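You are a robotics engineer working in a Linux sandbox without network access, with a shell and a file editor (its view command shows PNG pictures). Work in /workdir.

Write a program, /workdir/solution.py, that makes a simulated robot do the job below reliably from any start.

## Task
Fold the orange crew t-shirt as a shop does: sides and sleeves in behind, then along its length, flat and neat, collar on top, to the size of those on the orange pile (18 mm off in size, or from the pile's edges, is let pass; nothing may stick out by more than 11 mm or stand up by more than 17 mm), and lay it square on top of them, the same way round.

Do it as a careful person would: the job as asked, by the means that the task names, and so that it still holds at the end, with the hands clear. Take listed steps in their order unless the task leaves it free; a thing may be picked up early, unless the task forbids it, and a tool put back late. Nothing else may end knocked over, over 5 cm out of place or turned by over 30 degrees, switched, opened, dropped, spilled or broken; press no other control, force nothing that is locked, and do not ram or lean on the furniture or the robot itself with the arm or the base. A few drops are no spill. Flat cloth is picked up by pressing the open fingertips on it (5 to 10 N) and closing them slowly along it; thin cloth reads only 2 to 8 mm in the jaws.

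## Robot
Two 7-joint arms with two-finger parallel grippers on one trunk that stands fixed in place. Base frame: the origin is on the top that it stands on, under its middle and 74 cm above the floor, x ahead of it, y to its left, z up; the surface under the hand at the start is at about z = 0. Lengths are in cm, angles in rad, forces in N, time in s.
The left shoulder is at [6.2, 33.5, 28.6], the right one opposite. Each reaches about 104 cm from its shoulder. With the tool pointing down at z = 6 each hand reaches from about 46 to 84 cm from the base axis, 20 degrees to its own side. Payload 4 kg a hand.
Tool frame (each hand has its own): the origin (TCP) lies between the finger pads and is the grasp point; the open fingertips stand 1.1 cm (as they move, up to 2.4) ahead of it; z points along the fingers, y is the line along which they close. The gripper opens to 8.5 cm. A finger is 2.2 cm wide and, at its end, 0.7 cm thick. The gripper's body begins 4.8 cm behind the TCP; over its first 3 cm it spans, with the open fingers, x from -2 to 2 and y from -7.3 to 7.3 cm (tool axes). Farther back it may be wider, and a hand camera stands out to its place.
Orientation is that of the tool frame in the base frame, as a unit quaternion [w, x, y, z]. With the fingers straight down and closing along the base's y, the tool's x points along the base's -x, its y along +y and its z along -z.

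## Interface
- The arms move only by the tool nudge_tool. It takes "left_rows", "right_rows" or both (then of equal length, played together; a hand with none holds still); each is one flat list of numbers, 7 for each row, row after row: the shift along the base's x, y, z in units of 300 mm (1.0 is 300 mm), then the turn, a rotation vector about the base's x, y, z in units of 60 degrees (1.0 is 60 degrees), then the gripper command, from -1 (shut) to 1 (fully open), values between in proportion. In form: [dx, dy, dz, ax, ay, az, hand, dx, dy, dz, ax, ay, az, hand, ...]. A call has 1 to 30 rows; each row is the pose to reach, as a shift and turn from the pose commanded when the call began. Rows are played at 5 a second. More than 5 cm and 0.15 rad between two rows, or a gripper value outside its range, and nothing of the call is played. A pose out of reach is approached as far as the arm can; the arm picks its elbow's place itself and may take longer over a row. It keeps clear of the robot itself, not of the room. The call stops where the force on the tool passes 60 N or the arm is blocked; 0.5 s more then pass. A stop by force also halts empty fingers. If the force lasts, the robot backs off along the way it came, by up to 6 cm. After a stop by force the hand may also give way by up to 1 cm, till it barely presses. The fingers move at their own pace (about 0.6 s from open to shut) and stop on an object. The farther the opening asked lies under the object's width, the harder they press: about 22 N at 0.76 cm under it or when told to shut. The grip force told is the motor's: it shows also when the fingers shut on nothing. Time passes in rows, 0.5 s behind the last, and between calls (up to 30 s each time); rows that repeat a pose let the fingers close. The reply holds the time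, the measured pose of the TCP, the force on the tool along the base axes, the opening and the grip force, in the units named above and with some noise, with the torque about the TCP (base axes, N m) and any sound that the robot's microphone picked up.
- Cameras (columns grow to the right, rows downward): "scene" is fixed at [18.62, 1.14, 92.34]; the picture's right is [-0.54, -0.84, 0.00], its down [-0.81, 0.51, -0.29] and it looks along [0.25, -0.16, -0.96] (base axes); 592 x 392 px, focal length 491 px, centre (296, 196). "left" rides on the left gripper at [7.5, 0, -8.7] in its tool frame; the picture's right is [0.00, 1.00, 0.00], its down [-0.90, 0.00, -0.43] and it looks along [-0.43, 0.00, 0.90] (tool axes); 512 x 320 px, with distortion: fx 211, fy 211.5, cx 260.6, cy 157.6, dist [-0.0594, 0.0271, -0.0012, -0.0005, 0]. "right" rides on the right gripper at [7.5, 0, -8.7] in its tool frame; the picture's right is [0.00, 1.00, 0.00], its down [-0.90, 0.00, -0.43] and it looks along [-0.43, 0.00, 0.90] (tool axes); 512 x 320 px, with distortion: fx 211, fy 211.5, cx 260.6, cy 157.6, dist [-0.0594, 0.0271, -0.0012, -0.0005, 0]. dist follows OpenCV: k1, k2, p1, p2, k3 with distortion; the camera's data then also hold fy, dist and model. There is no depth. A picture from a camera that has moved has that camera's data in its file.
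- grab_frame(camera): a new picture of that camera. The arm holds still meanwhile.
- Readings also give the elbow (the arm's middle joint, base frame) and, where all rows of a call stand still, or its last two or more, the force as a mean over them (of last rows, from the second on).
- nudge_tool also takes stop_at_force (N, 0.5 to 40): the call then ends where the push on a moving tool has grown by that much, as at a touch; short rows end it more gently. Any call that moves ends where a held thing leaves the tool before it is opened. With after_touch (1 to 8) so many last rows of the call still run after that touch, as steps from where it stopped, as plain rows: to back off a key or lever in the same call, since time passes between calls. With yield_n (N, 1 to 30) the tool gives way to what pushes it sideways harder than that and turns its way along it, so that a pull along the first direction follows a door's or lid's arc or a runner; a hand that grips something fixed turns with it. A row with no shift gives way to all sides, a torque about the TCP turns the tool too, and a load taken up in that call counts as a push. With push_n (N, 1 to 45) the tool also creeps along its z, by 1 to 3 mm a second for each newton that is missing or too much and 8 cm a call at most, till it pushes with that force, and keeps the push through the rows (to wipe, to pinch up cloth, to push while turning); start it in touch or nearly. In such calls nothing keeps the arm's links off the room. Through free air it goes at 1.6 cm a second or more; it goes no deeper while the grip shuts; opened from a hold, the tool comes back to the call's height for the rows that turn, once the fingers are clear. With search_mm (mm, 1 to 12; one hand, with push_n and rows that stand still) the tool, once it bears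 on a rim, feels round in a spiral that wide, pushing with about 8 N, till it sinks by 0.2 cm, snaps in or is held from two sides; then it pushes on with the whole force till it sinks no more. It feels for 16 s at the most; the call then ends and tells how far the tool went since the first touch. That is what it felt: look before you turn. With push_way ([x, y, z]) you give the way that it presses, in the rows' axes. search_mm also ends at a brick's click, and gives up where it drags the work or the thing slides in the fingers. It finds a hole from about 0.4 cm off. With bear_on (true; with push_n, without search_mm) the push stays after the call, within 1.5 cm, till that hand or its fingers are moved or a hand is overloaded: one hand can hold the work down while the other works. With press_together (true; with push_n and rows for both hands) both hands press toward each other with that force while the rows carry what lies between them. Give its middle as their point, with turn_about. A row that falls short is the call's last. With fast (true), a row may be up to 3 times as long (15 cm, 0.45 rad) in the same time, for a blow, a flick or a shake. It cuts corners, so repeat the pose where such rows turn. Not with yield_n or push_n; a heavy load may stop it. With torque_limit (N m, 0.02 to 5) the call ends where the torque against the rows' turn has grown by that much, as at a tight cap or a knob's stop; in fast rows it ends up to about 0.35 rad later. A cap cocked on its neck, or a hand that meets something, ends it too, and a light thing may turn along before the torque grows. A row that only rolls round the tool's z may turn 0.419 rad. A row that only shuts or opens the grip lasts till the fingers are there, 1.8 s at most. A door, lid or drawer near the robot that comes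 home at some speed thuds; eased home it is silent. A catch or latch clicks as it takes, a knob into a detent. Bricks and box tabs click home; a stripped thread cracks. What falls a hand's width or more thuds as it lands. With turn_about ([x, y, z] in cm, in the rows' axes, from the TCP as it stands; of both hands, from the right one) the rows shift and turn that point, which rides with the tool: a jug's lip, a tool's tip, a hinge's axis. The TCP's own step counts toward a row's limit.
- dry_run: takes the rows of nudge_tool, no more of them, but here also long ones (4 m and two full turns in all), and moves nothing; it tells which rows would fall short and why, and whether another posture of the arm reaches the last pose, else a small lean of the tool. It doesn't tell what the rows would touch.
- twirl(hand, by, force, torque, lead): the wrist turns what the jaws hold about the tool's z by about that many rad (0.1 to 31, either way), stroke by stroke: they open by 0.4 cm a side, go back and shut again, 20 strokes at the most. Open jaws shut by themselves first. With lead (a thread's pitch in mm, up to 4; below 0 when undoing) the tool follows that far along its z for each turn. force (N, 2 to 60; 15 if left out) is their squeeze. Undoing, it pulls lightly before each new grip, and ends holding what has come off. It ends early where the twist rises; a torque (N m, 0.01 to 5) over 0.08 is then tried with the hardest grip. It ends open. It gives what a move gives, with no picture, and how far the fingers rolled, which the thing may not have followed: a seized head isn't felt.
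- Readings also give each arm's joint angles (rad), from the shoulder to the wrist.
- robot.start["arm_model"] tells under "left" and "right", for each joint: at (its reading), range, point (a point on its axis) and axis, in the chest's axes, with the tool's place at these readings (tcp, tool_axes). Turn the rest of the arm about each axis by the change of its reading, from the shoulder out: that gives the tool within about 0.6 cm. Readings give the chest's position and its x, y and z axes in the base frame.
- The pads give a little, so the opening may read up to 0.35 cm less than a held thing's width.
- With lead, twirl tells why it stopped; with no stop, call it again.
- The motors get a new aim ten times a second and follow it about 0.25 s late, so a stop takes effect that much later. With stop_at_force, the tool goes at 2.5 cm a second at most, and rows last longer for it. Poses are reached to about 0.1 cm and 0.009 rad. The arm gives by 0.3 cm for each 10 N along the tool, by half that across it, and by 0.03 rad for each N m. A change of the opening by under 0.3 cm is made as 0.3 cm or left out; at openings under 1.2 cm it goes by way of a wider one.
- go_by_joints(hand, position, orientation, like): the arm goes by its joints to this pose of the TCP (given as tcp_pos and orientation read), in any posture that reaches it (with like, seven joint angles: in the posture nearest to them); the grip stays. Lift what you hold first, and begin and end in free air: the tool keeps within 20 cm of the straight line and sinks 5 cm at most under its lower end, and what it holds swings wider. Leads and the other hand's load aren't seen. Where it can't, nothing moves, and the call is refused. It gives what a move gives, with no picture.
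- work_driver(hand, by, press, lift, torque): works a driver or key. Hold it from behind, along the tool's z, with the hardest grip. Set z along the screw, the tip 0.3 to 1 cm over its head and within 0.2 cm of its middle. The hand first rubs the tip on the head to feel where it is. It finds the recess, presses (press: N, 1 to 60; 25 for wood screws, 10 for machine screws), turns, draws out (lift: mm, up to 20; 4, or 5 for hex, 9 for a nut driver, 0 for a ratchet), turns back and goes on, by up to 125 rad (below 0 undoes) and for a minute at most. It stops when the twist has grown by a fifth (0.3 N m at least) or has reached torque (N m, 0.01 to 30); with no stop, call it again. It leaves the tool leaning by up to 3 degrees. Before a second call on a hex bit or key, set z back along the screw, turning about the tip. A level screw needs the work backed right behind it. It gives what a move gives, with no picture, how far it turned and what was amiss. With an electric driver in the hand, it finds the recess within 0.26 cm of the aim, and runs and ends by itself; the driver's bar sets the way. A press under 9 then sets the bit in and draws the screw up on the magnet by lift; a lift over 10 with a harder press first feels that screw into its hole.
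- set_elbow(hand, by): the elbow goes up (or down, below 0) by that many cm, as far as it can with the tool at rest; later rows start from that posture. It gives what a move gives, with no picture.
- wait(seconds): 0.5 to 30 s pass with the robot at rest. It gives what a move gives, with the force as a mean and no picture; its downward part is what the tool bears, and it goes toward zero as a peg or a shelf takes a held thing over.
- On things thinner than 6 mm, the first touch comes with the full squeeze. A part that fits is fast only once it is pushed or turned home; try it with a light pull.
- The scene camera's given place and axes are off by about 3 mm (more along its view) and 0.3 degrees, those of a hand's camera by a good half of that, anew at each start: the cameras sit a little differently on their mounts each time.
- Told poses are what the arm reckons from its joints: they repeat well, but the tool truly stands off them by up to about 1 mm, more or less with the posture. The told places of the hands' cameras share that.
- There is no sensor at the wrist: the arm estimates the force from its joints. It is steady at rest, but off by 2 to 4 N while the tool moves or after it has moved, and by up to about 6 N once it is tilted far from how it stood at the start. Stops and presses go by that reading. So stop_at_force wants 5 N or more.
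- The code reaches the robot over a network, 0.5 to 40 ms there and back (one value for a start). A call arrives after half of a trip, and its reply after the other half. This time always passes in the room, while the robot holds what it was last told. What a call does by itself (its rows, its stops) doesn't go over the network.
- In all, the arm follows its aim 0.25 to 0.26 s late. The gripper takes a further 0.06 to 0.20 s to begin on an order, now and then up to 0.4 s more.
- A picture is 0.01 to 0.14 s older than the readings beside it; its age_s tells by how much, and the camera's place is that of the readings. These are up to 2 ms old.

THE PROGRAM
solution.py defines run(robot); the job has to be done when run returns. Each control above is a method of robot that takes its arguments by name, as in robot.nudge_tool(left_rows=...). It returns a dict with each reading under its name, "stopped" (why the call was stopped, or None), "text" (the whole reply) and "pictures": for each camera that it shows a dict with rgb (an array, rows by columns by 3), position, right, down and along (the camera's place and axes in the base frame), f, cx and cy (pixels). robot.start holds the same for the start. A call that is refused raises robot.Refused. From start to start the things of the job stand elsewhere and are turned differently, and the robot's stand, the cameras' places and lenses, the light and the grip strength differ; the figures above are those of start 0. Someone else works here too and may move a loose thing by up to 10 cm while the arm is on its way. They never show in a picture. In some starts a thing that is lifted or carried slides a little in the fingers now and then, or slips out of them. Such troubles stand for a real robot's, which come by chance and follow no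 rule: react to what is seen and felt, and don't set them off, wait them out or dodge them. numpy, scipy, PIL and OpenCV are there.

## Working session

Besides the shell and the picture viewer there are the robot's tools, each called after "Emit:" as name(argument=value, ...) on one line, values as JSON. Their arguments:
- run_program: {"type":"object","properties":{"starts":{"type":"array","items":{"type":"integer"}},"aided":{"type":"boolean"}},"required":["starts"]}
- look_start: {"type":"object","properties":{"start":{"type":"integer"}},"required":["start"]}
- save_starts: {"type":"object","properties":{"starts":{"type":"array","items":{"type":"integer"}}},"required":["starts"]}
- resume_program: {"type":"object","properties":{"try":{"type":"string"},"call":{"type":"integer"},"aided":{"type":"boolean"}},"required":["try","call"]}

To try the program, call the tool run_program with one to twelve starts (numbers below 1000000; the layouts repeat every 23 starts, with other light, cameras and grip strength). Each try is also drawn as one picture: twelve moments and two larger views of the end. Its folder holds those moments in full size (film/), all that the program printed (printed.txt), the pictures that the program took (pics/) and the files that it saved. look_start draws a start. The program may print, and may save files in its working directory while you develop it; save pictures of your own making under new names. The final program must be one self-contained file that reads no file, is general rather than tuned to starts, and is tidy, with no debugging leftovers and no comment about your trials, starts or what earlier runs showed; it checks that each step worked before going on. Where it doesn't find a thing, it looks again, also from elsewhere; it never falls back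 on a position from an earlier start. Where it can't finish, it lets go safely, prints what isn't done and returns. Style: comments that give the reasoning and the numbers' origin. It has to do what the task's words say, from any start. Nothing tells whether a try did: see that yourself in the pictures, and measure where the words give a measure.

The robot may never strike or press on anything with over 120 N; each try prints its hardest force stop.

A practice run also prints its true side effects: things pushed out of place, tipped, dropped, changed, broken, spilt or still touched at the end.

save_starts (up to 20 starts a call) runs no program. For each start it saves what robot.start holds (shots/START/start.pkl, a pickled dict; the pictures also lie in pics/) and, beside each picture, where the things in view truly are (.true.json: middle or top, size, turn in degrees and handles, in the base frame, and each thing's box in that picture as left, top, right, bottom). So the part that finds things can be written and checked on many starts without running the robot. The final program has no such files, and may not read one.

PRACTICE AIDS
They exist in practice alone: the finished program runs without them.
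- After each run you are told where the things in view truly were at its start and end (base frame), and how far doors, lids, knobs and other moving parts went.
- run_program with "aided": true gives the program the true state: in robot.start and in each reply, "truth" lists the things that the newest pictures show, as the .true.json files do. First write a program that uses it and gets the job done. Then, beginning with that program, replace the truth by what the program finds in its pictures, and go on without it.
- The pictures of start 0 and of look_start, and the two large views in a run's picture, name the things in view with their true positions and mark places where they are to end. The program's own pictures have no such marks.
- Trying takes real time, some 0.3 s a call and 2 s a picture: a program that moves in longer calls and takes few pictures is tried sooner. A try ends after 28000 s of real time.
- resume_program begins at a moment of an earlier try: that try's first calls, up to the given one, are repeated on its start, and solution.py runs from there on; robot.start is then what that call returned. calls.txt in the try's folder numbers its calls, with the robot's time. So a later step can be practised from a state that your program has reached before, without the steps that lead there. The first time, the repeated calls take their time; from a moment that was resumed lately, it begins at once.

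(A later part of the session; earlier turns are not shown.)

```bash
cd /workdir && ls && ls src dev && wc -l src/*.py dev/*.py && for d in runs/023_* runs/024_*; do echo "== $d"; cat $d/log.txt | head -20; tail -5 $d/printed.txt; done | cut -c1-220 | head -220
```

```text
dev
pics
runs
shots
solution.py
src
start0
dev:
__pycache__
cmp.py
dbg.py
exp0.py
exp1.py
exp2.py
exp3.py
geo.py
kin.py
lay.py
lib.py
maps.py
mk.sh
mock.py
queue.txt
reach.py
res.sh
sheet.py
sheet0.png
sheet1.png
t1.py
t2.py
t3.py
tops.py
v.png
v2.png

src:
a_base.py
b_rig.py
c_see.py
  189 src/a_base.py
  257 src/b_rig.py
  107 src/c_see.py
   19 dev/cmp.py
   55 dev/dbg.py
   77 dev/exp0.py
   89 dev/exp1.py
   16 dev/exp2.py
   19 dev/exp3.py
   23 dev/geo.py
   26 dev/kin.py
   21 dev/lay.py
   78 dev/lib.py
   20 dev/maps.py
   35 dev/mock.py
   16 dev/reach.py
   18 dev/sheet.py
   16 dev/t1.py
   17 dev/t2.py
   10 dev/t3.py
   15 dev/tops.py
 1123 total
== runs/023_start230
#1 pic[0] scene  [[50.2, -3.7, 0.2], [43.5, 1.1, 0.5], [43.5, 6.8, 0.1], [48.0, -10.6, 0.1]] [32.5, 0.6, 0.9] 0.18 8.8
#2 go_by  t=7.2 real=6 l:[36.3, 40.0, 52.1] F[-0.6, -2.2, -1.0] o8.51 
#3 go_by  t=17.1 real=7 r:[32.2, -15.0, 52.1] F[0.6, -0.5, -0.4] o8.51 
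#4 pic[1] left  [[50.2, -3.7, 0.2], [43.5, 1.1, 0.5], [43.5, 6.8, 0.1], [48.0, -10.6, 0.1]] [32.5, 0.6, 0.9] 0.18 8.8
#5 pic[2] right  [[50.2, -3.7, 0.2], [43.5, 1.1, 0.5], [43.5, 6.8, 0.1], [48.0, -10.6, 0.1]] [32.5, 0.6, 0.9] 0.18 8.8
#6 pic[3] scene  [[50.2, -3.7, 0.2], [43.5, 1.1, 0.5], [43.5, 6.8, 0.1], [48.0, -10.6, 0.1]] [32.5, 0.6, 0.9] 0.18 8.8
#7 go_by  t=19.2 real=2 r:[16.2, -22.0, 50.0] F[1.1, 0.8, 0.8] o8.51 
#8 go_by  t=22.5 real=2 l:[19.2, 22.0, 50.1] F[0.3, -0.8, -1.7] o8.51 
#9 pic[4] left  [[50.2, -3.7, 0.2], [43.5, 1.1, 0.5], [43.5, 6.8, 0.1], [48.0, -10.6, 0.1]] [32.5, 0.6, 0.9] 0.18 8.8
#10 pic[5] right  [[50.2, -3.7, 0.2], [43.5, 1.1, 0.5], [43.5, 6.8, 0.1], [48.0, -10.6, 0.1]] [32.5, 0.6, 0.9] 0.18 8.8
{'name': 'folded orange t-shirt', 'centre': [31.6, 28.5, 3.1], 'size': [21.5, 24.4, 2.1], 'yaw': 113.0, 'tilt': 0, 'foot_top_z': [2.1, 4.1]}
#11 go_by  t=25.4 real=2 l:[25.9, 29.5, 30.1] F[-0.6, -1.8, -0.3] o8.51 
#12 go_by  t=27.9 real=2 r:[48.0, -33.0, 34.9] F[-1.3, -0.6, 2.6] o8.51 
#13 pic[6] left  [[50.2, -3.7, 0.2], [43.5, 1.1, 0.5], [43.5, 6.8, 0.1], [48.0, -10.6, 0.1]] [32.5, 0.6, 0.9] 0.18 8.8
#14 go_by  t=32.8 real=4 l:[18.8, 23.3, 29.5] F[-0.5, -0.2, -2.8] o8.51 
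#15 pic[7] left  [[50.2, -3.7, 0.2], [43.5, 1.1, 0.5], [43.5, 6.8, 0.1], [48.0, -10.6, 0.1]] [32.5, 0.6, 0.9] 0.18 8.8
END real 32 sim 32.8
== runs/023_start254
#1 pic[0] scene  [[41.5, -17.5, 0.2], [34.2, -13.6, 0.5], [33.4, -8.0, 0.1], [40.4, -24.6, 0.1]] [23.4, -15.8, 0.9] 0.18 8.8
#2 go_by  t=7.4 real=6 l:[36.2, 40.0, 52.1] F[-0.5, -1.4, 1.3] o8.52 
#3 go_by  t=16.7 real=7 r:[32.3, -15.0, 52.1] F[0.4, 0.4, 1.0] o8.52 
#4 pic[1] left  [[41.5, -17.5, 0.2], [34.2, -13.6, 0.5], [33.4, -8.0, 0.1], [40.4, -24.6, 0.1]] [23.4, -15.8, 0.9] 0.18 8.8
#5 pic[2] right  [[41.5, -17.5, 0.2], [34.2, -13.6, 0.5], [33.4, -8.0, 0.1], [40.4, -24.6, 0.1]] [23.4, -15.8, 0.9] 0.18 8.8
#6 pic[3] scene  [[41.5, -17.5, 0.2], [34.2, -13.6, 0.5], [33.4, -8.0, 0.1], [40.4, -24.6, 0.1]] [23.4, -15.8, 0.9] 0.18 8.8
#7 go_by  t=18.8 real=2 r:[16.2, -22.0, 50.1] F[1.8, -0.1, -0.4] o8.52 
#8 go_by  t=22.1 real=3 l:[19.2, 22.0, 50.1] F[0.3, 0.2, 0.6] o8.52 
#9 pic[4] left  [[41.5, -17.5, 0.2], [34.2, -13.6, 0.5], [33.4, -8.0, 0.1], [40.4, -24.6, 0.1]] [23.4, -15.8, 0.9] 0.18 8.8
#10 pic[5] right  [[41.5, -17.5, 0.2], [34.2, -13.6, 0.5], [33.4, -8.0, 0.1], [40.4, -24.6, 0.1]] [23.4, -15.8, 0.9] 0.18 8.8
Traceback (most recent call last):
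  File "solution.py", line 708, in run
    try: body(Rig(spy))
         ~~~~^^^^^^^^^^
  File "solution.py", line 700, in body
    t=g.robot.truth['pile']; C=np.array(t['centre'][:2]); log(t)
      ~~~~~~~~~~~~~^^^^^^^^
KeyError: 'pile'

END real 23 sim 22.1
== runs/023_start278
#1 pic[0] scene  [[55.1, 25.0, 0.2], [54.7, 33.3, 0.5], [59.2, 36.8, 0.1], [48.4, 22.4, 0.1]] [47.4, 41.5, 0.9] 0.18 8.8
#2 go_by  t=9.1 real=7 l:[36.2, 40.0, 52.0] F[1.2, 0.0, -1.3] o8.52 
#3 go_by  t=18.4 real=5 r:[32.2, -15.0, 52.1] F[0.0, -2.2, -0.1] o8.52 
#4 pic[1] left  [[55.1, 25.0, 0.2], [54.7, 33.3, 0.5], [59.2, 36.8, 0.1], [48.4, 22.4, 0.1]] [47.4, 41.5, 0.9] 0.18 8.8
#5 pic[2] right  [[55.1, 25.0, 0.2], [54.7, 33.3, 0.5], [59.2, 36.8, 0.1], [48.4, 22.4, 0.1]] [47.4, 41.5, 0.9] 0.18 8.8
#6 pic[3] scene  [[55.1, 25.0, 0.2], [54.7, 33.3, 0.5], [59.2, 36.8, 0.1], [48.4, 22.4, 0.1]] [47.4, 41.5, 0.9] 0.18 8.8
#7 go_by  t=20.5 real=1 r:[16.2, -22.0, 50.1] F[0.8, -1.6, 0.0] o8.52 
#8 go_by  t=23.8 real=2 l:[19.2, 22.0, 50.1] F[1.8, -0.3, 0.8] o8.52 
#9 pic[4] left  [[55.1, 25.0, 0.2], [54.7, 33.3, 0.5], [59.2, 36.8, 0.1], [48.4, 22.4, 0.1]] [47.4, 41.5, 0.9] 0.18 8.8
#10 pic[5] right  [[55.1, 25.0, 0.2], [54.7, 33.3, 0.5], [59.2, 36.8, 0.1], [48.4, 22.4, 0.1]] [47.4, 41.5, 0.9] 0.18 8.8
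{'name': 'folded orange t-shirt', 'centre': [68.1, 52.4, 3.1], 'size': [21.5, 24.4, 2.1], 'yaw': 36.0, 'tilt': 0, 'foot_top_z': [2.1, 4.1]}
#11 go_by  t=27.0 real=2 l:[62.6, 50.7, 30.0] F[0.9, -1.1, -0.1] o8.52 
#12 go_by  t=29.5 real=2 r:[48.0, -33.0, 35.0] F[-0.5, -0.3, -0.2] o8.52 
#13 pic[6] left  [[55.1, 25.0, 0.2], [54.7, 33.3, 0.5], [59.2, 36.8, 0.1], [48.4, 22.4, 0.1]] [47.4, 41.5, 0.9] 0.18 8.8
#14 go_by  t=31.6 real=1 l:[56.9, 49.0, 29.1] F[2.3, 0.4, -0.7] o8.52 
#15 pic[7] left  [[55.1, 25.0, 0.2], [54.7, 33.3, 0.5], [59.2, 36.8, 0.1], [48.4, 22.4, 0.1]] [47.4, 41.5, 0.9] 0.18 8.8
END real 26 sim 31.6
== runs/023_start302
#1 pic[0] scene  [[35.0, -9.6, 0.2], [28.2, -4.9, 0.5], [28.0, 0.8, 0.1], [33.1, -16.5, 0.1]] [17.2, -5.8, 0.9] 0.18 8.8
#2 go_by  t=7.5 real=5 l:[36.2, 40.0, 52.1] F[1.9, 1.6, -3.3] o8.51 
#3 go_by  t=16.8 real=7 r:[32.2, -15.0, 52.1] F[-1.1, -1.4, -0.6] o8.51 
#4 pic[1] left  [[35.0, -9.6, 0.2], [28.2, -4.9, 0.5], [28.0, 0.8, 0.1], [33.1, -16.5, 0.1]] [17.2, -5.8, 0.9] 0.18 8.8
#5 pic[2] right  [[35.0, -9.6, 0.2], [28.2, -4.9, 0.5], [28.0, 0.8, 0.1], [33.1, -16.5, 0.1]] [17.2, -5.8, 0.9] 0.18 8.8
#6 pic[3] scene  [[35.0, -9.6, 0.2], [28.2, -4.9, 0.5], [28.0, 0.8, 0.1], [33.1, -16.5, 0.1]] [17.2, -5.8, 0.9] 0.18 8.8
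#7 go_by  t=20.6 real=3 l:[19.2, 22.0, 50.1] F[2.0, -0.7, -2.4] o8.51 
#8 go_by  t=22.4 real=1 r:[16.2, -22.0, 50.0] F[2.0, 1.0, -0.2] o8.51 
#9 pic[4] left  [[35.0, -9.6, 0.2], [28.2, -4.9, 0.5], [28.0, 0.8, 0.1], [33.1, -16.5, 0.1]] [17.2, -5.8, 0.9] 0.18 8.8
#10 pic[5] right  [[35.0, -9.6, 0.2], [28.2, -4.9, 0.5], [28.0, 0.8, 0.1], [33.1, -16.5, 0.1]] [17.2, -5.8, 0.9] 0.18 8.8
{'name': 'folded orange t-shirt', 'centre': [31.2, 30.0, 3.1], 'size': [21.5, 24.4, 2.1], 'yaw': 95.0, 'tilt': 0, 'foot_top_z': [2.1, 4.1]}
#11 go_by  t=25.3 real=2 l:[25.5, 30.7, 30.1] F[0.1, 0.1, -0.7] o8.51 
#12 go_by  t=27.8 real=2 r:[48.0, -33.1, 35.0] F[0.2, 1.6, 0.4] o8.51 
#13 pic[6] left  [[35.0, -9.6, 0.2], [28.2, -4.9, 0.5], [28.0, 0.8, 0.1], [33.1, -16.5, 0.1]] [17.2, -5.8, 0.9] 0.18 8.8
#14 go_by  t=32.9 real=3 l:[18.6, 24.1, 29.5] F[1.0, 3.2, -2.2] o8.51 
#15 pic[7] left  [[35.0, -9.6, 0.2], [28.2, -4.9, 0.5], [28.0, 0.8, 0.1], [33.1, -16.5, 0.1]] [17.2, -5.8, 0.9] 0.18 8.8
END real 31 sim 32.9
== runs/023_start326
#1 pic[0] scene  [[24.4, -10.1, 0.2], [22.2, -2.1, 0.5], [25.8, 2.3, 0.1], [18.4, -14.1, 0.1]] [13.3, 4.3, 0.9] 0.18 8.8
#2 go_by  t=7.6 real=5 l:[36.2, 40.0, 52.1] F[1.0, -0.2, -0.5] o8.53 
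#3 go_by  t=17.9 real=6 r:[32.2, -15.0, 52.1] F[0.3, 2.0, -1.5] o8.53 
#4 pic[1] left  [[24.4, -10.1, 0.2], [22.2, -2.1, 0.5], [25.8, 2.3, 0.1], [18.4, -14.1, 0.1]] [13.3, 4.3, 0.9] 0.18 8.8
#5 pic[2] right  [[24.4, -10.1, 0.2], [22.2, -2.1, 0.5], [25.8, 2.3, 0.1], [18.4, -14.1, 0.1]] [13.3, 4.3, 0.9] 0.18 8.8
#6 pic[3] scene  [[24.4, -10.1, 0.2], [22.2, -2.1, 0.5], [25.8, 2.3, 0.1], [18.4, -14.1, 0.1]] [13.3, 4.3, 0.9] 0.18 8.8
#7 go_by  t=21.6 real=2 l:[19.2, 22.0, 50.0] F[0.5, 1.2, 0.2] o8.53 
#8 go_by  t=23.4 real=1 r:[16.2, -22.0, 50.1] F[0.8, 1.4, -1.6] o8.53 
#9 pic[4] left  [[24.4, -10.1, 0.2], [22.2, -2.1, 0.5], [25.8, 2.3, 0.1], [18.4, -14.1, 0.1]] [13.3, 4.3, 0.9] 0.18 8.8
#10 pic[5] right  [[24.4, -10.1, 0.2], [22.2, -2.1, 0.5], [25.8, 2.3, 0.1], [18.4, -14.1, 0.1]] [13.3, 4.3, 0.9] 0.18 8.8
{'name': 'folded orange t-shirt', 'centre': [46.7, 35.0, 3.1], 'size': [21.5, 24.4, 2.1], 'yaw': 63.0, 'tilt': 0, 'foot_top_z': [2.1, 4.1]}
#11 go_by  t=26.6 real=2 l:[40.9, 34.7, 30.0] F[0.2, -0.1, 0.5] o8.53 
#12 go_by  t=29.1 real=2 r:[48.1, -33.0, 35.0] F[-1.5, -0.2, -2.6] o8.53 
#13 pic[6] left  [[24.4, -10.1, 0.2], [22.2, -2.1, 0.5], [25.8, 2.3, 0.1], [18.4, -14.1, 0.1]] [13.3, 4.3, 0.9] 0.18 8.8
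#14 go_by  t=32.4 real=2 l:[35.3, 27.0, 29.4] F[0.8, -0.3, 1.0] o8.53 
#15 pic[7] left  [[24.4, -10.1, 0.2], [22.2, -2.1, 0.5], [25.8, 2.3, 0.1], [18.4, -14.1, 0.1]] [13.3, 4.3, 0.9] 0.18 8.8
END real 25 sim 32.4
== runs/023_start350
#1 pic[0] scene  [[56.4, 20.2, 0.2], [58.6, 28.2, 0.5], [63.9, 30.2, 0.1], [49.2, 19.8, 0.1]] [54.2, 38.3, 0.9] 0.18 8.8
#2 go_by  t=9.6 real=6 l:[36.2, 40.0, 52.1] F[0.2, -0.7, -0.4] o8.53 
#3 go_by  t=18.8 real=5 r:[32.2, -15.1, 52.1] F[0.2, -0.2, -1.7] o8.53 
#4 pic[1] left  [[56.4, 20.2, 0.2], [58.6, 28.2, 0.5], [63.9, 30.2, 0.1], [49.2, 19.8, 0.1]] [54.2, 38.3, 0.9] 0.18 8.8
#5 pic[2] right  [[56.4, 20.2, 0.2], [58.6, 28.2, 0.5], [63.9, 30.2, 0.1], [49.2, 19.8, 0.1]] [54.2, 38.3, 0.9] 0.18 8.8
#6 pic[3] scene  [[56.4, 20.2, 0.2], [58.6, 28.2, 0.5], [63.9, 30.2, 0.1], [49.2, 19.8, 0.1]] [54.2, 38.3, 0.9] 0.18 8.8
#7 go_by  t=22.5 real=2 l:[19.2, 22.0, 50.1] F[2.0, -0.1, 2.4] o8.53 
#8 go_by  t=24.3 real=1 r:[16.2, -22.0, 50.1] F[1.4, -0.1, -1.2] o8.53 
#9 pic[4] left  [[56.4, 20.2, 0.2], [58.6, 28.2, 0.5], [63.9, 30.2, 0.1], [49.2, 19.8, 0.1]] [54.2, 38.3, 0.9] 0.18 8.8
#10 pic[5] right  [[56.4, 20.2, 0.2], [58.6, 28.2, 0.5], [63.9, 30.2, 0.1], [49.2, 19.8, 0.1]] [54.2, 38.3, 0.9] 0.18 8.8
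Traceback (most recent call last):
  File "solution.py", line 708, in run
    try: body(Rig(spy))
         ~~~~^^^^^^^^^^
  File "solution.py", line 700, in body
    t=g.robot.truth['pile']; C=np.array(t['centre'][:2]); log(t)
      ~~~~~~~~~~~~~^^^^^^^^
KeyError: 'pile'

END real 19 sim 24.3
== runs/023_start374
#1 pic[0] scene  [[35.4, -26.3, 0.2], [27.4, -24.2, 0.5], [25.4, -18.9, 0.1], [35.8, -33.6, 0.1]] [17.3, -28.7, 0.9] 0.18 8.8
#2 go_by  t=7.1 real=5 l:[37.2, 37.0, 52.5] F[16.5, -31.4, 9.7] o8.16 
Traceback (most recent call last):
  File "solution.py", line 708, in run
    try: body(Rig(spy))
         ~~~~^^^^^^^^^^
  File "solution.py", line 698, in body
    pair_view(g,{'left':(42,40),'right':(38,-15)},62,[0,1]); g.picture('scene')
    ~~~~~~~~~^^^^^^^^^^^^^^^^^^^^^^^^^^^^^^^^^^^^^^^^^^^^^^
  File "solution.py", line 694, in pair_view
    g.take_up({'left':q0[i],'right':q1[j]})
    ~~~~~~~~~^^^^^^^^^^^^^^^^^^^^^^^^^^^^^^
  File "solution.py", line 419, in take_up
    self.swing(h, goal)
    ~~~~~~~~~~^^^^^^^^^
  File "solution.py", line 381, in swing
    raise Trouble(self.reply["stopped"] or "the posture was not reached")
<run_path>.Trouble: the posture was not reached

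END real 6 sim 7.1
== runs/023_start398
#1 pic[0] scene  [[44.7, 13.1, 0.2], [45.6, 21.3, 0.5], [50.5, 24.1, 0.1], [37.6, 11.5, 0.1]] [39.6, 30.6, 0.9] 0.18 8.8
#2 go_by  t=8.8 real=5 l:[36.2, 40.0, 52.0] F[-0.4, 0.9, -1.4] o8.52 
#3 go_by  t=18.2 real=9 r:[32.3, -15.0, 52.0] F[-1.9, 0.6, -0.8] o8.52 
#4 pic[1] left  [[44.7, 13.1, 0.2], [45.6, 21.3, 0.5], [50.5, 24.1, 0.1], [37.6, 11.5, 0.1]] [39.6, 30.6, 0.9] 0.18 8.8
#5 pic[2] right  [[44.7, 13.1, 0.2], [45.6, 21.3, 0.5], [50.5, 24.1, 0.1], [37.6, 11.5, 0.1]] [39.6, 30.6, 0.9] 0.18 8.8
#6 pic[3] scene  [[44.7, 13.1, 0.2], [45.6, 21.3, 0.5], [50.5, 24.1, 0.1], [37.6, 11.5, 0.1]] [39.6, 30.6, 0.9] 0.18 8.8
#7 go_by  t=21.9 real=2 l:[19.2, 22.0, 50.0] F[-1.5, 0.7, 0.1] o8.52 
#8 go_by  t=23.7 real=1 r:[16.2, -22.0, 50.0] F[-1.1, 1.0, 0.5] o8.52 
#9 pic[4] left  [[44.7, 13.1, 0.2], [45.6, 21.3, 0.5], [50.5, 24.1, 0.1], [37.6, 11.5, 0.1]] [39.6, 30.6, 0.9] 0.18 8.8
#10 pic[5] right  [[44.7, 13.1, 0.2], [45.6, 21.3, 0.5], [50.5, 24.1, 0.1], [37.6, 11.5, 0.1]] [39.6, 30.6, 0.9] 0.18 8.8
{'name': 'folded orange t-shirt', 'centre': [70.7, 48.5, 3.1], 'size': [21.5, 24.4, 2.1], 'yaw': 50.0, 'tilt': 0, 'foot_top_z': [2.1, 4.1]}
#11 go_by  t=27.2 real=2 l:[65.1, 47.2, 30.0] F[-1.6, 0.1, -2.2] o8.52 
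#12 go_by  t=29.9 real=2 r:[48.0, -33.0, 35.0] F[-2.6, 0.0, 0.5] o8.52 
#13 pic[6] left  [[44.7, 13.1, 0.2], [45.6, 21.3, 0.5], [50.5, 24.1, 0.1], [37.6, 11.5, 0.1]] [39.6, 30.6, 0.9] 0.18 8.8
#14 go_by  t=32.1 real=2 l:[60.9, 38.6, 29.5] F[-2.0, 0.0, -1.3] o8.52 
#15 pic[7] left  [[44.7, 13.1, 0.2], [45.6, 21.3, 0.5], [50.5, 24.1, 0.1], [37.6, 11.5, 0.1]] [39.6, 30.6, 0.9] 0.18 8.8
END real 29 sim 32.1
== runs/023_start422
#1 pic[0] scene  [[25.4, 56.3, 0.2], [18.3, 60.6, 0.5], [17.9, 66.2, 0.1], [23.8, 49.2, 0.1]] [7.4, 59.1, 0.9] 0.18 8.8
#2 go_by  t=9.2 real=6 l:[36.2, 40.0, 52.0] F[1.5, 1.8, -2.1] o8.53 
#3 go_by  t=18.3 real=5 r:[32.3, -15.0, 52.0] F[0.7, 0.2, -0.2] o8.53 
#4 pic[1] left  [[25.4, 56.3, 0.2], [18.3, 60.6, 0.5], [17.9, 66.2, 0.1], [23.8, 49.2, 0.1]] [7.4, 59.1, 0.9] 0.18 8.8
#5 pic[2] right  [[25.4, 56.3, 0.2], [18.3, 60.6, 0.5], [17.9, 66.2, 0.1], [23.8, 49.2, 0.1]] [7.4, 59.1, 0.9] 0.18 8.8
#6 pic[3] scene  [[25.4, 56.3, 0.2], [18.3, 60.6, 0.5], [17.9, 66.2, 0.1], [23.8, 49.2, 0.1]] [7.4, 59.1, 0.9] 0.18 8.8
#7 go_by  t=21.9 real=2 l:[19.2, 22.0, 50.0] F[1.0, 0.5, -0.7] o8.53 
#8 go_by  t=23.7 real=1 r:[16.2, -22.0, 50.0] F[0.4, 1.2, 0.4] o8.53 
#9 pic[4] left  [[25.4, 56.3, 0.2], [18.3, 60.6, 0.5], [17.9, 66.2, 0.1], [23.8, 49.2, 0.1]] [7.4, 59.1, 0.9] 0.18 8.8
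#10 pic[5] right  [[25.4, 56.3, 0.2], [18.3, 60.6, 0.5], [17.9, 66.2, 0.1], [23.8, 49.2, 0.1]] [7.4, 59.1, 0.9] 0.18 8.8
Traceback (most recent call last):
  File "solution.py", line 708, in run
    try: body(Rig(spy))
         ~~~~^^^^^^^^^^
  File "solution.py", line 700, in body
    t=g.robot.truth['pile']; C=np.array(t['centre'][:2]); log(t)
      ~~~~~~~~~~~~~^^^^^^^^
KeyError: 'pile'

END real 19 sim 23.7
== runs/023_start446
#1 pic[0] scene  [[38.8, 6.4, 0.2], [38.7, 14.7, 0.5], [43.3, 18.0, 0.1], [31.9, 4.1, 0.1]] [31.7, 23.2, 0.9] 0.18 8.8
#2 go_by  t=9.1 real=8 l:[36.2, 40.0, 52.1] F[1.4, 0.3, -3.0] o8.52 
#3 go_by  t=18.5 real=6 r:[32.3, -15.0, 52.0] F[0.9, 1.2, -1.2] o8.52 
#4 pic[1] left  [[38.8, 6.4, 0.2], [38.7, 14.7, 0.5], [43.3, 18.0, 0.1], [31.9, 4.1, 0.1]] [31.7, 23.2, 0.9] 0.18 8.8
#5 pic[2] right  [[38.8, 6.4, 0.2], [38.7, 14.7, 0.5], [43.3, 18.0, 0.1], [31.9, 4.1, 0.1]] [31.7, 23.2, 0.9] 0.18 8.8
#6 pic[3] scene  [[38.8, 6.4, 0.2], [38.7, 14.7, 0.5], [43.3, 18.0, 0.1], [31.9, 4.1, 0.1]] [31.7, 23.2, 0.9] 0.18 8.8
#7 go_by  t=22.2 real=2 l:[19.2, 22.0, 50.1] F[0.9, -0.6, -0.8] o8.52 
#8 go_by  t=23.9 real=2 r:[16.1, -22.0, 50.1] F[1.0, -0.1, -2.0] o8.52 
#9 pic[4] left  [[38.8, 6.4, 0.2], [38.7, 14.7, 0.5], [43.3, 18.0, 0.1], [31.9, 4.1, 0.1]] [31.7, 23.2, 0.9] 0.18 8.8
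#10 pic[5] right  [[38.8, 6.4, 0.2], [38.7, 14.7, 0.5], [43.3, 18.0, 0.1], [31.9, 4.1, 0.1]] [31.7, 23.2, 0.9] 0.18 8.8
{'name': 'folded orange t-shirt', 'centre': [51.9, 40.8, 3.1], 'size': [21.5, 24.4, 2.1], 'yaw': 19.0, 'tilt': 0, 'foot_top_z': [2.1, 4.1]}
#11 go_by  t=26.9 real=2 l:[47.5, 37.1, 30.1] F[-0.6, -1.2, -1.4] o8.52 
#12 go_by  t=29.4 real=2 r:[48.0, -33.1, 35.0] F[0.6, 0.3, -1.0] o8.52 
#13 pic[6] left  [[38.8, 6.4, 0.2], [38.7, 14.7, 0.5], [43.3, 18.0, 0.1], [31.9, 4.1, 0.1]] [31.7, 23.2, 0.9] 0.18 8.8
#14 go_by  t=32.4 real=2 l:[41.8, 34.3, 30.3] F[0.1, 0.0, -3.1] o8.52 
#15 pic[7] left  [[38.8, 6.4, 0.2], [38.7, 14.7, 0.5], [43.3, 18.0, 0.1], [31.9, 4.1, 0.1]] [31.7, 23.2, 0.9] 0.18 8.8
END real 31 sim 32.4
== runs/023_start470
#1 pic[0] scene  [[43.2, 5.6, 0.2], [40.9, 13.6, 0.5], [44.5, 18.0, 0.1], [37.2, 1.5, 0.1]] [32.0, 20.0, 0.9] 0.18 8.8
#2 go_by  t=7.1 real=5 l:[36.2, 40.0, 52.1] F[-0.3, 0.4, -3.1] o8.51 
#3 go_by  t=13.6 real=6 r:[32.3, -15.0, 52.1] F[1.0, 0.8, -0.7] o8.51 
#4 pic[1] left  [[43.2, 5.6, 0.2], [40.9, 13.6, 0.5], [44.5, 18.0, 0.1], [37.2, 1.5, 0.1]] [32.0, 20.0, 0.9] 0.18 8.8
#5 pic[2] right  [[43.2, 5.6, 0.2], [40.9, 13.6, 0.5], [44.5, 18.0, 0.1], [37.2, 1.5, 0.1]] [32.0, 20.0, 0.9] 0.18 8.8
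#6 pic[3] scene  [[43.2, 5.6, 0.2], [40.9, 13.6, 0.5], [44.5, 18.0, 0.1], [37.2, 1.5, 0.1]] [32.0, 20.0, 0.9] 0.18 8.8
#7 go_by  t=17.3 real=3 l:[20.4, 22.1, 49.9] F[0.7, -1.4, -1.5] o8.51 stopped (left hand): the arm was blocked (upper arm on something outside); the commanded pose is now the measu
Traceback (most recent call last):
  File "solution.py", line 708, in run
    try: body(Rig(spy))
         ~~~~^^^^^^^^^^
  File "solution.py", line 699, in body
    pair_view(g,{'left':(25,22),'right':(22,-22)},60,[0,1])
    ~~~~~~~~~^^^^^^^^^^^^^^^^^^^^^^^^^^^^^^^^^^^^^^^^^^^^^^
  File "solution.py", line 694, in pair_view
    g.take_up({'left':q0[i],'right':q1[j]})
    ~~~~~~~~~^^^^^^^^^^^^^^^^^^^^^^^^^^^^^^
  File "solution.py", line 419, in take_up
    self.swing(h, goal)
    ~~~~~~~~~~^^^^^^^^^
== runs/023_start494
#1 pic[0] scene  [[42.6, 7.7, 0.2], [43.7, 15.9, 0.5], [48.7, 18.6, 0.1], [35.5, 6.3, 0.1]] [38.0, 25.3, 0.9] 0.18 8.8
#2 go_by  t=7.4 real=6 l:[36.2, 40.0, 52.1] F[-0.8, -0.9, 1.1] o8.53 
#3 go_by  t=16.8 real=6 r:[32.3, -15.0, 52.1] F[1.2, 0.5, 1.5] o8.53 
#4 pic[1] left  [[42.6, 7.7, 0.2], [43.7, 15.9, 0.5], [48.7, 18.6, 0.1], [35.5, 6.3, 0.1]] [38.0, 25.3, 0.9] 0.18 8.8
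#5 pic[2] right  [[42.6, 7.7, 0.2], [43.7, 15.9, 0.5], [48.7, 18.6, 0.1], [35.5, 6.3, 0.1]] [38.0, 25.3, 0.9] 0.18 8.8
#6 pic[3] scene  [[42.6, 7.7, 0.2], [43.7, 15.9, 0.5], [48.7, 18.6, 0.1], [35.5, 6.3, 0.1]] [38.0, 25.3, 0.9] 0.18 8.8
```

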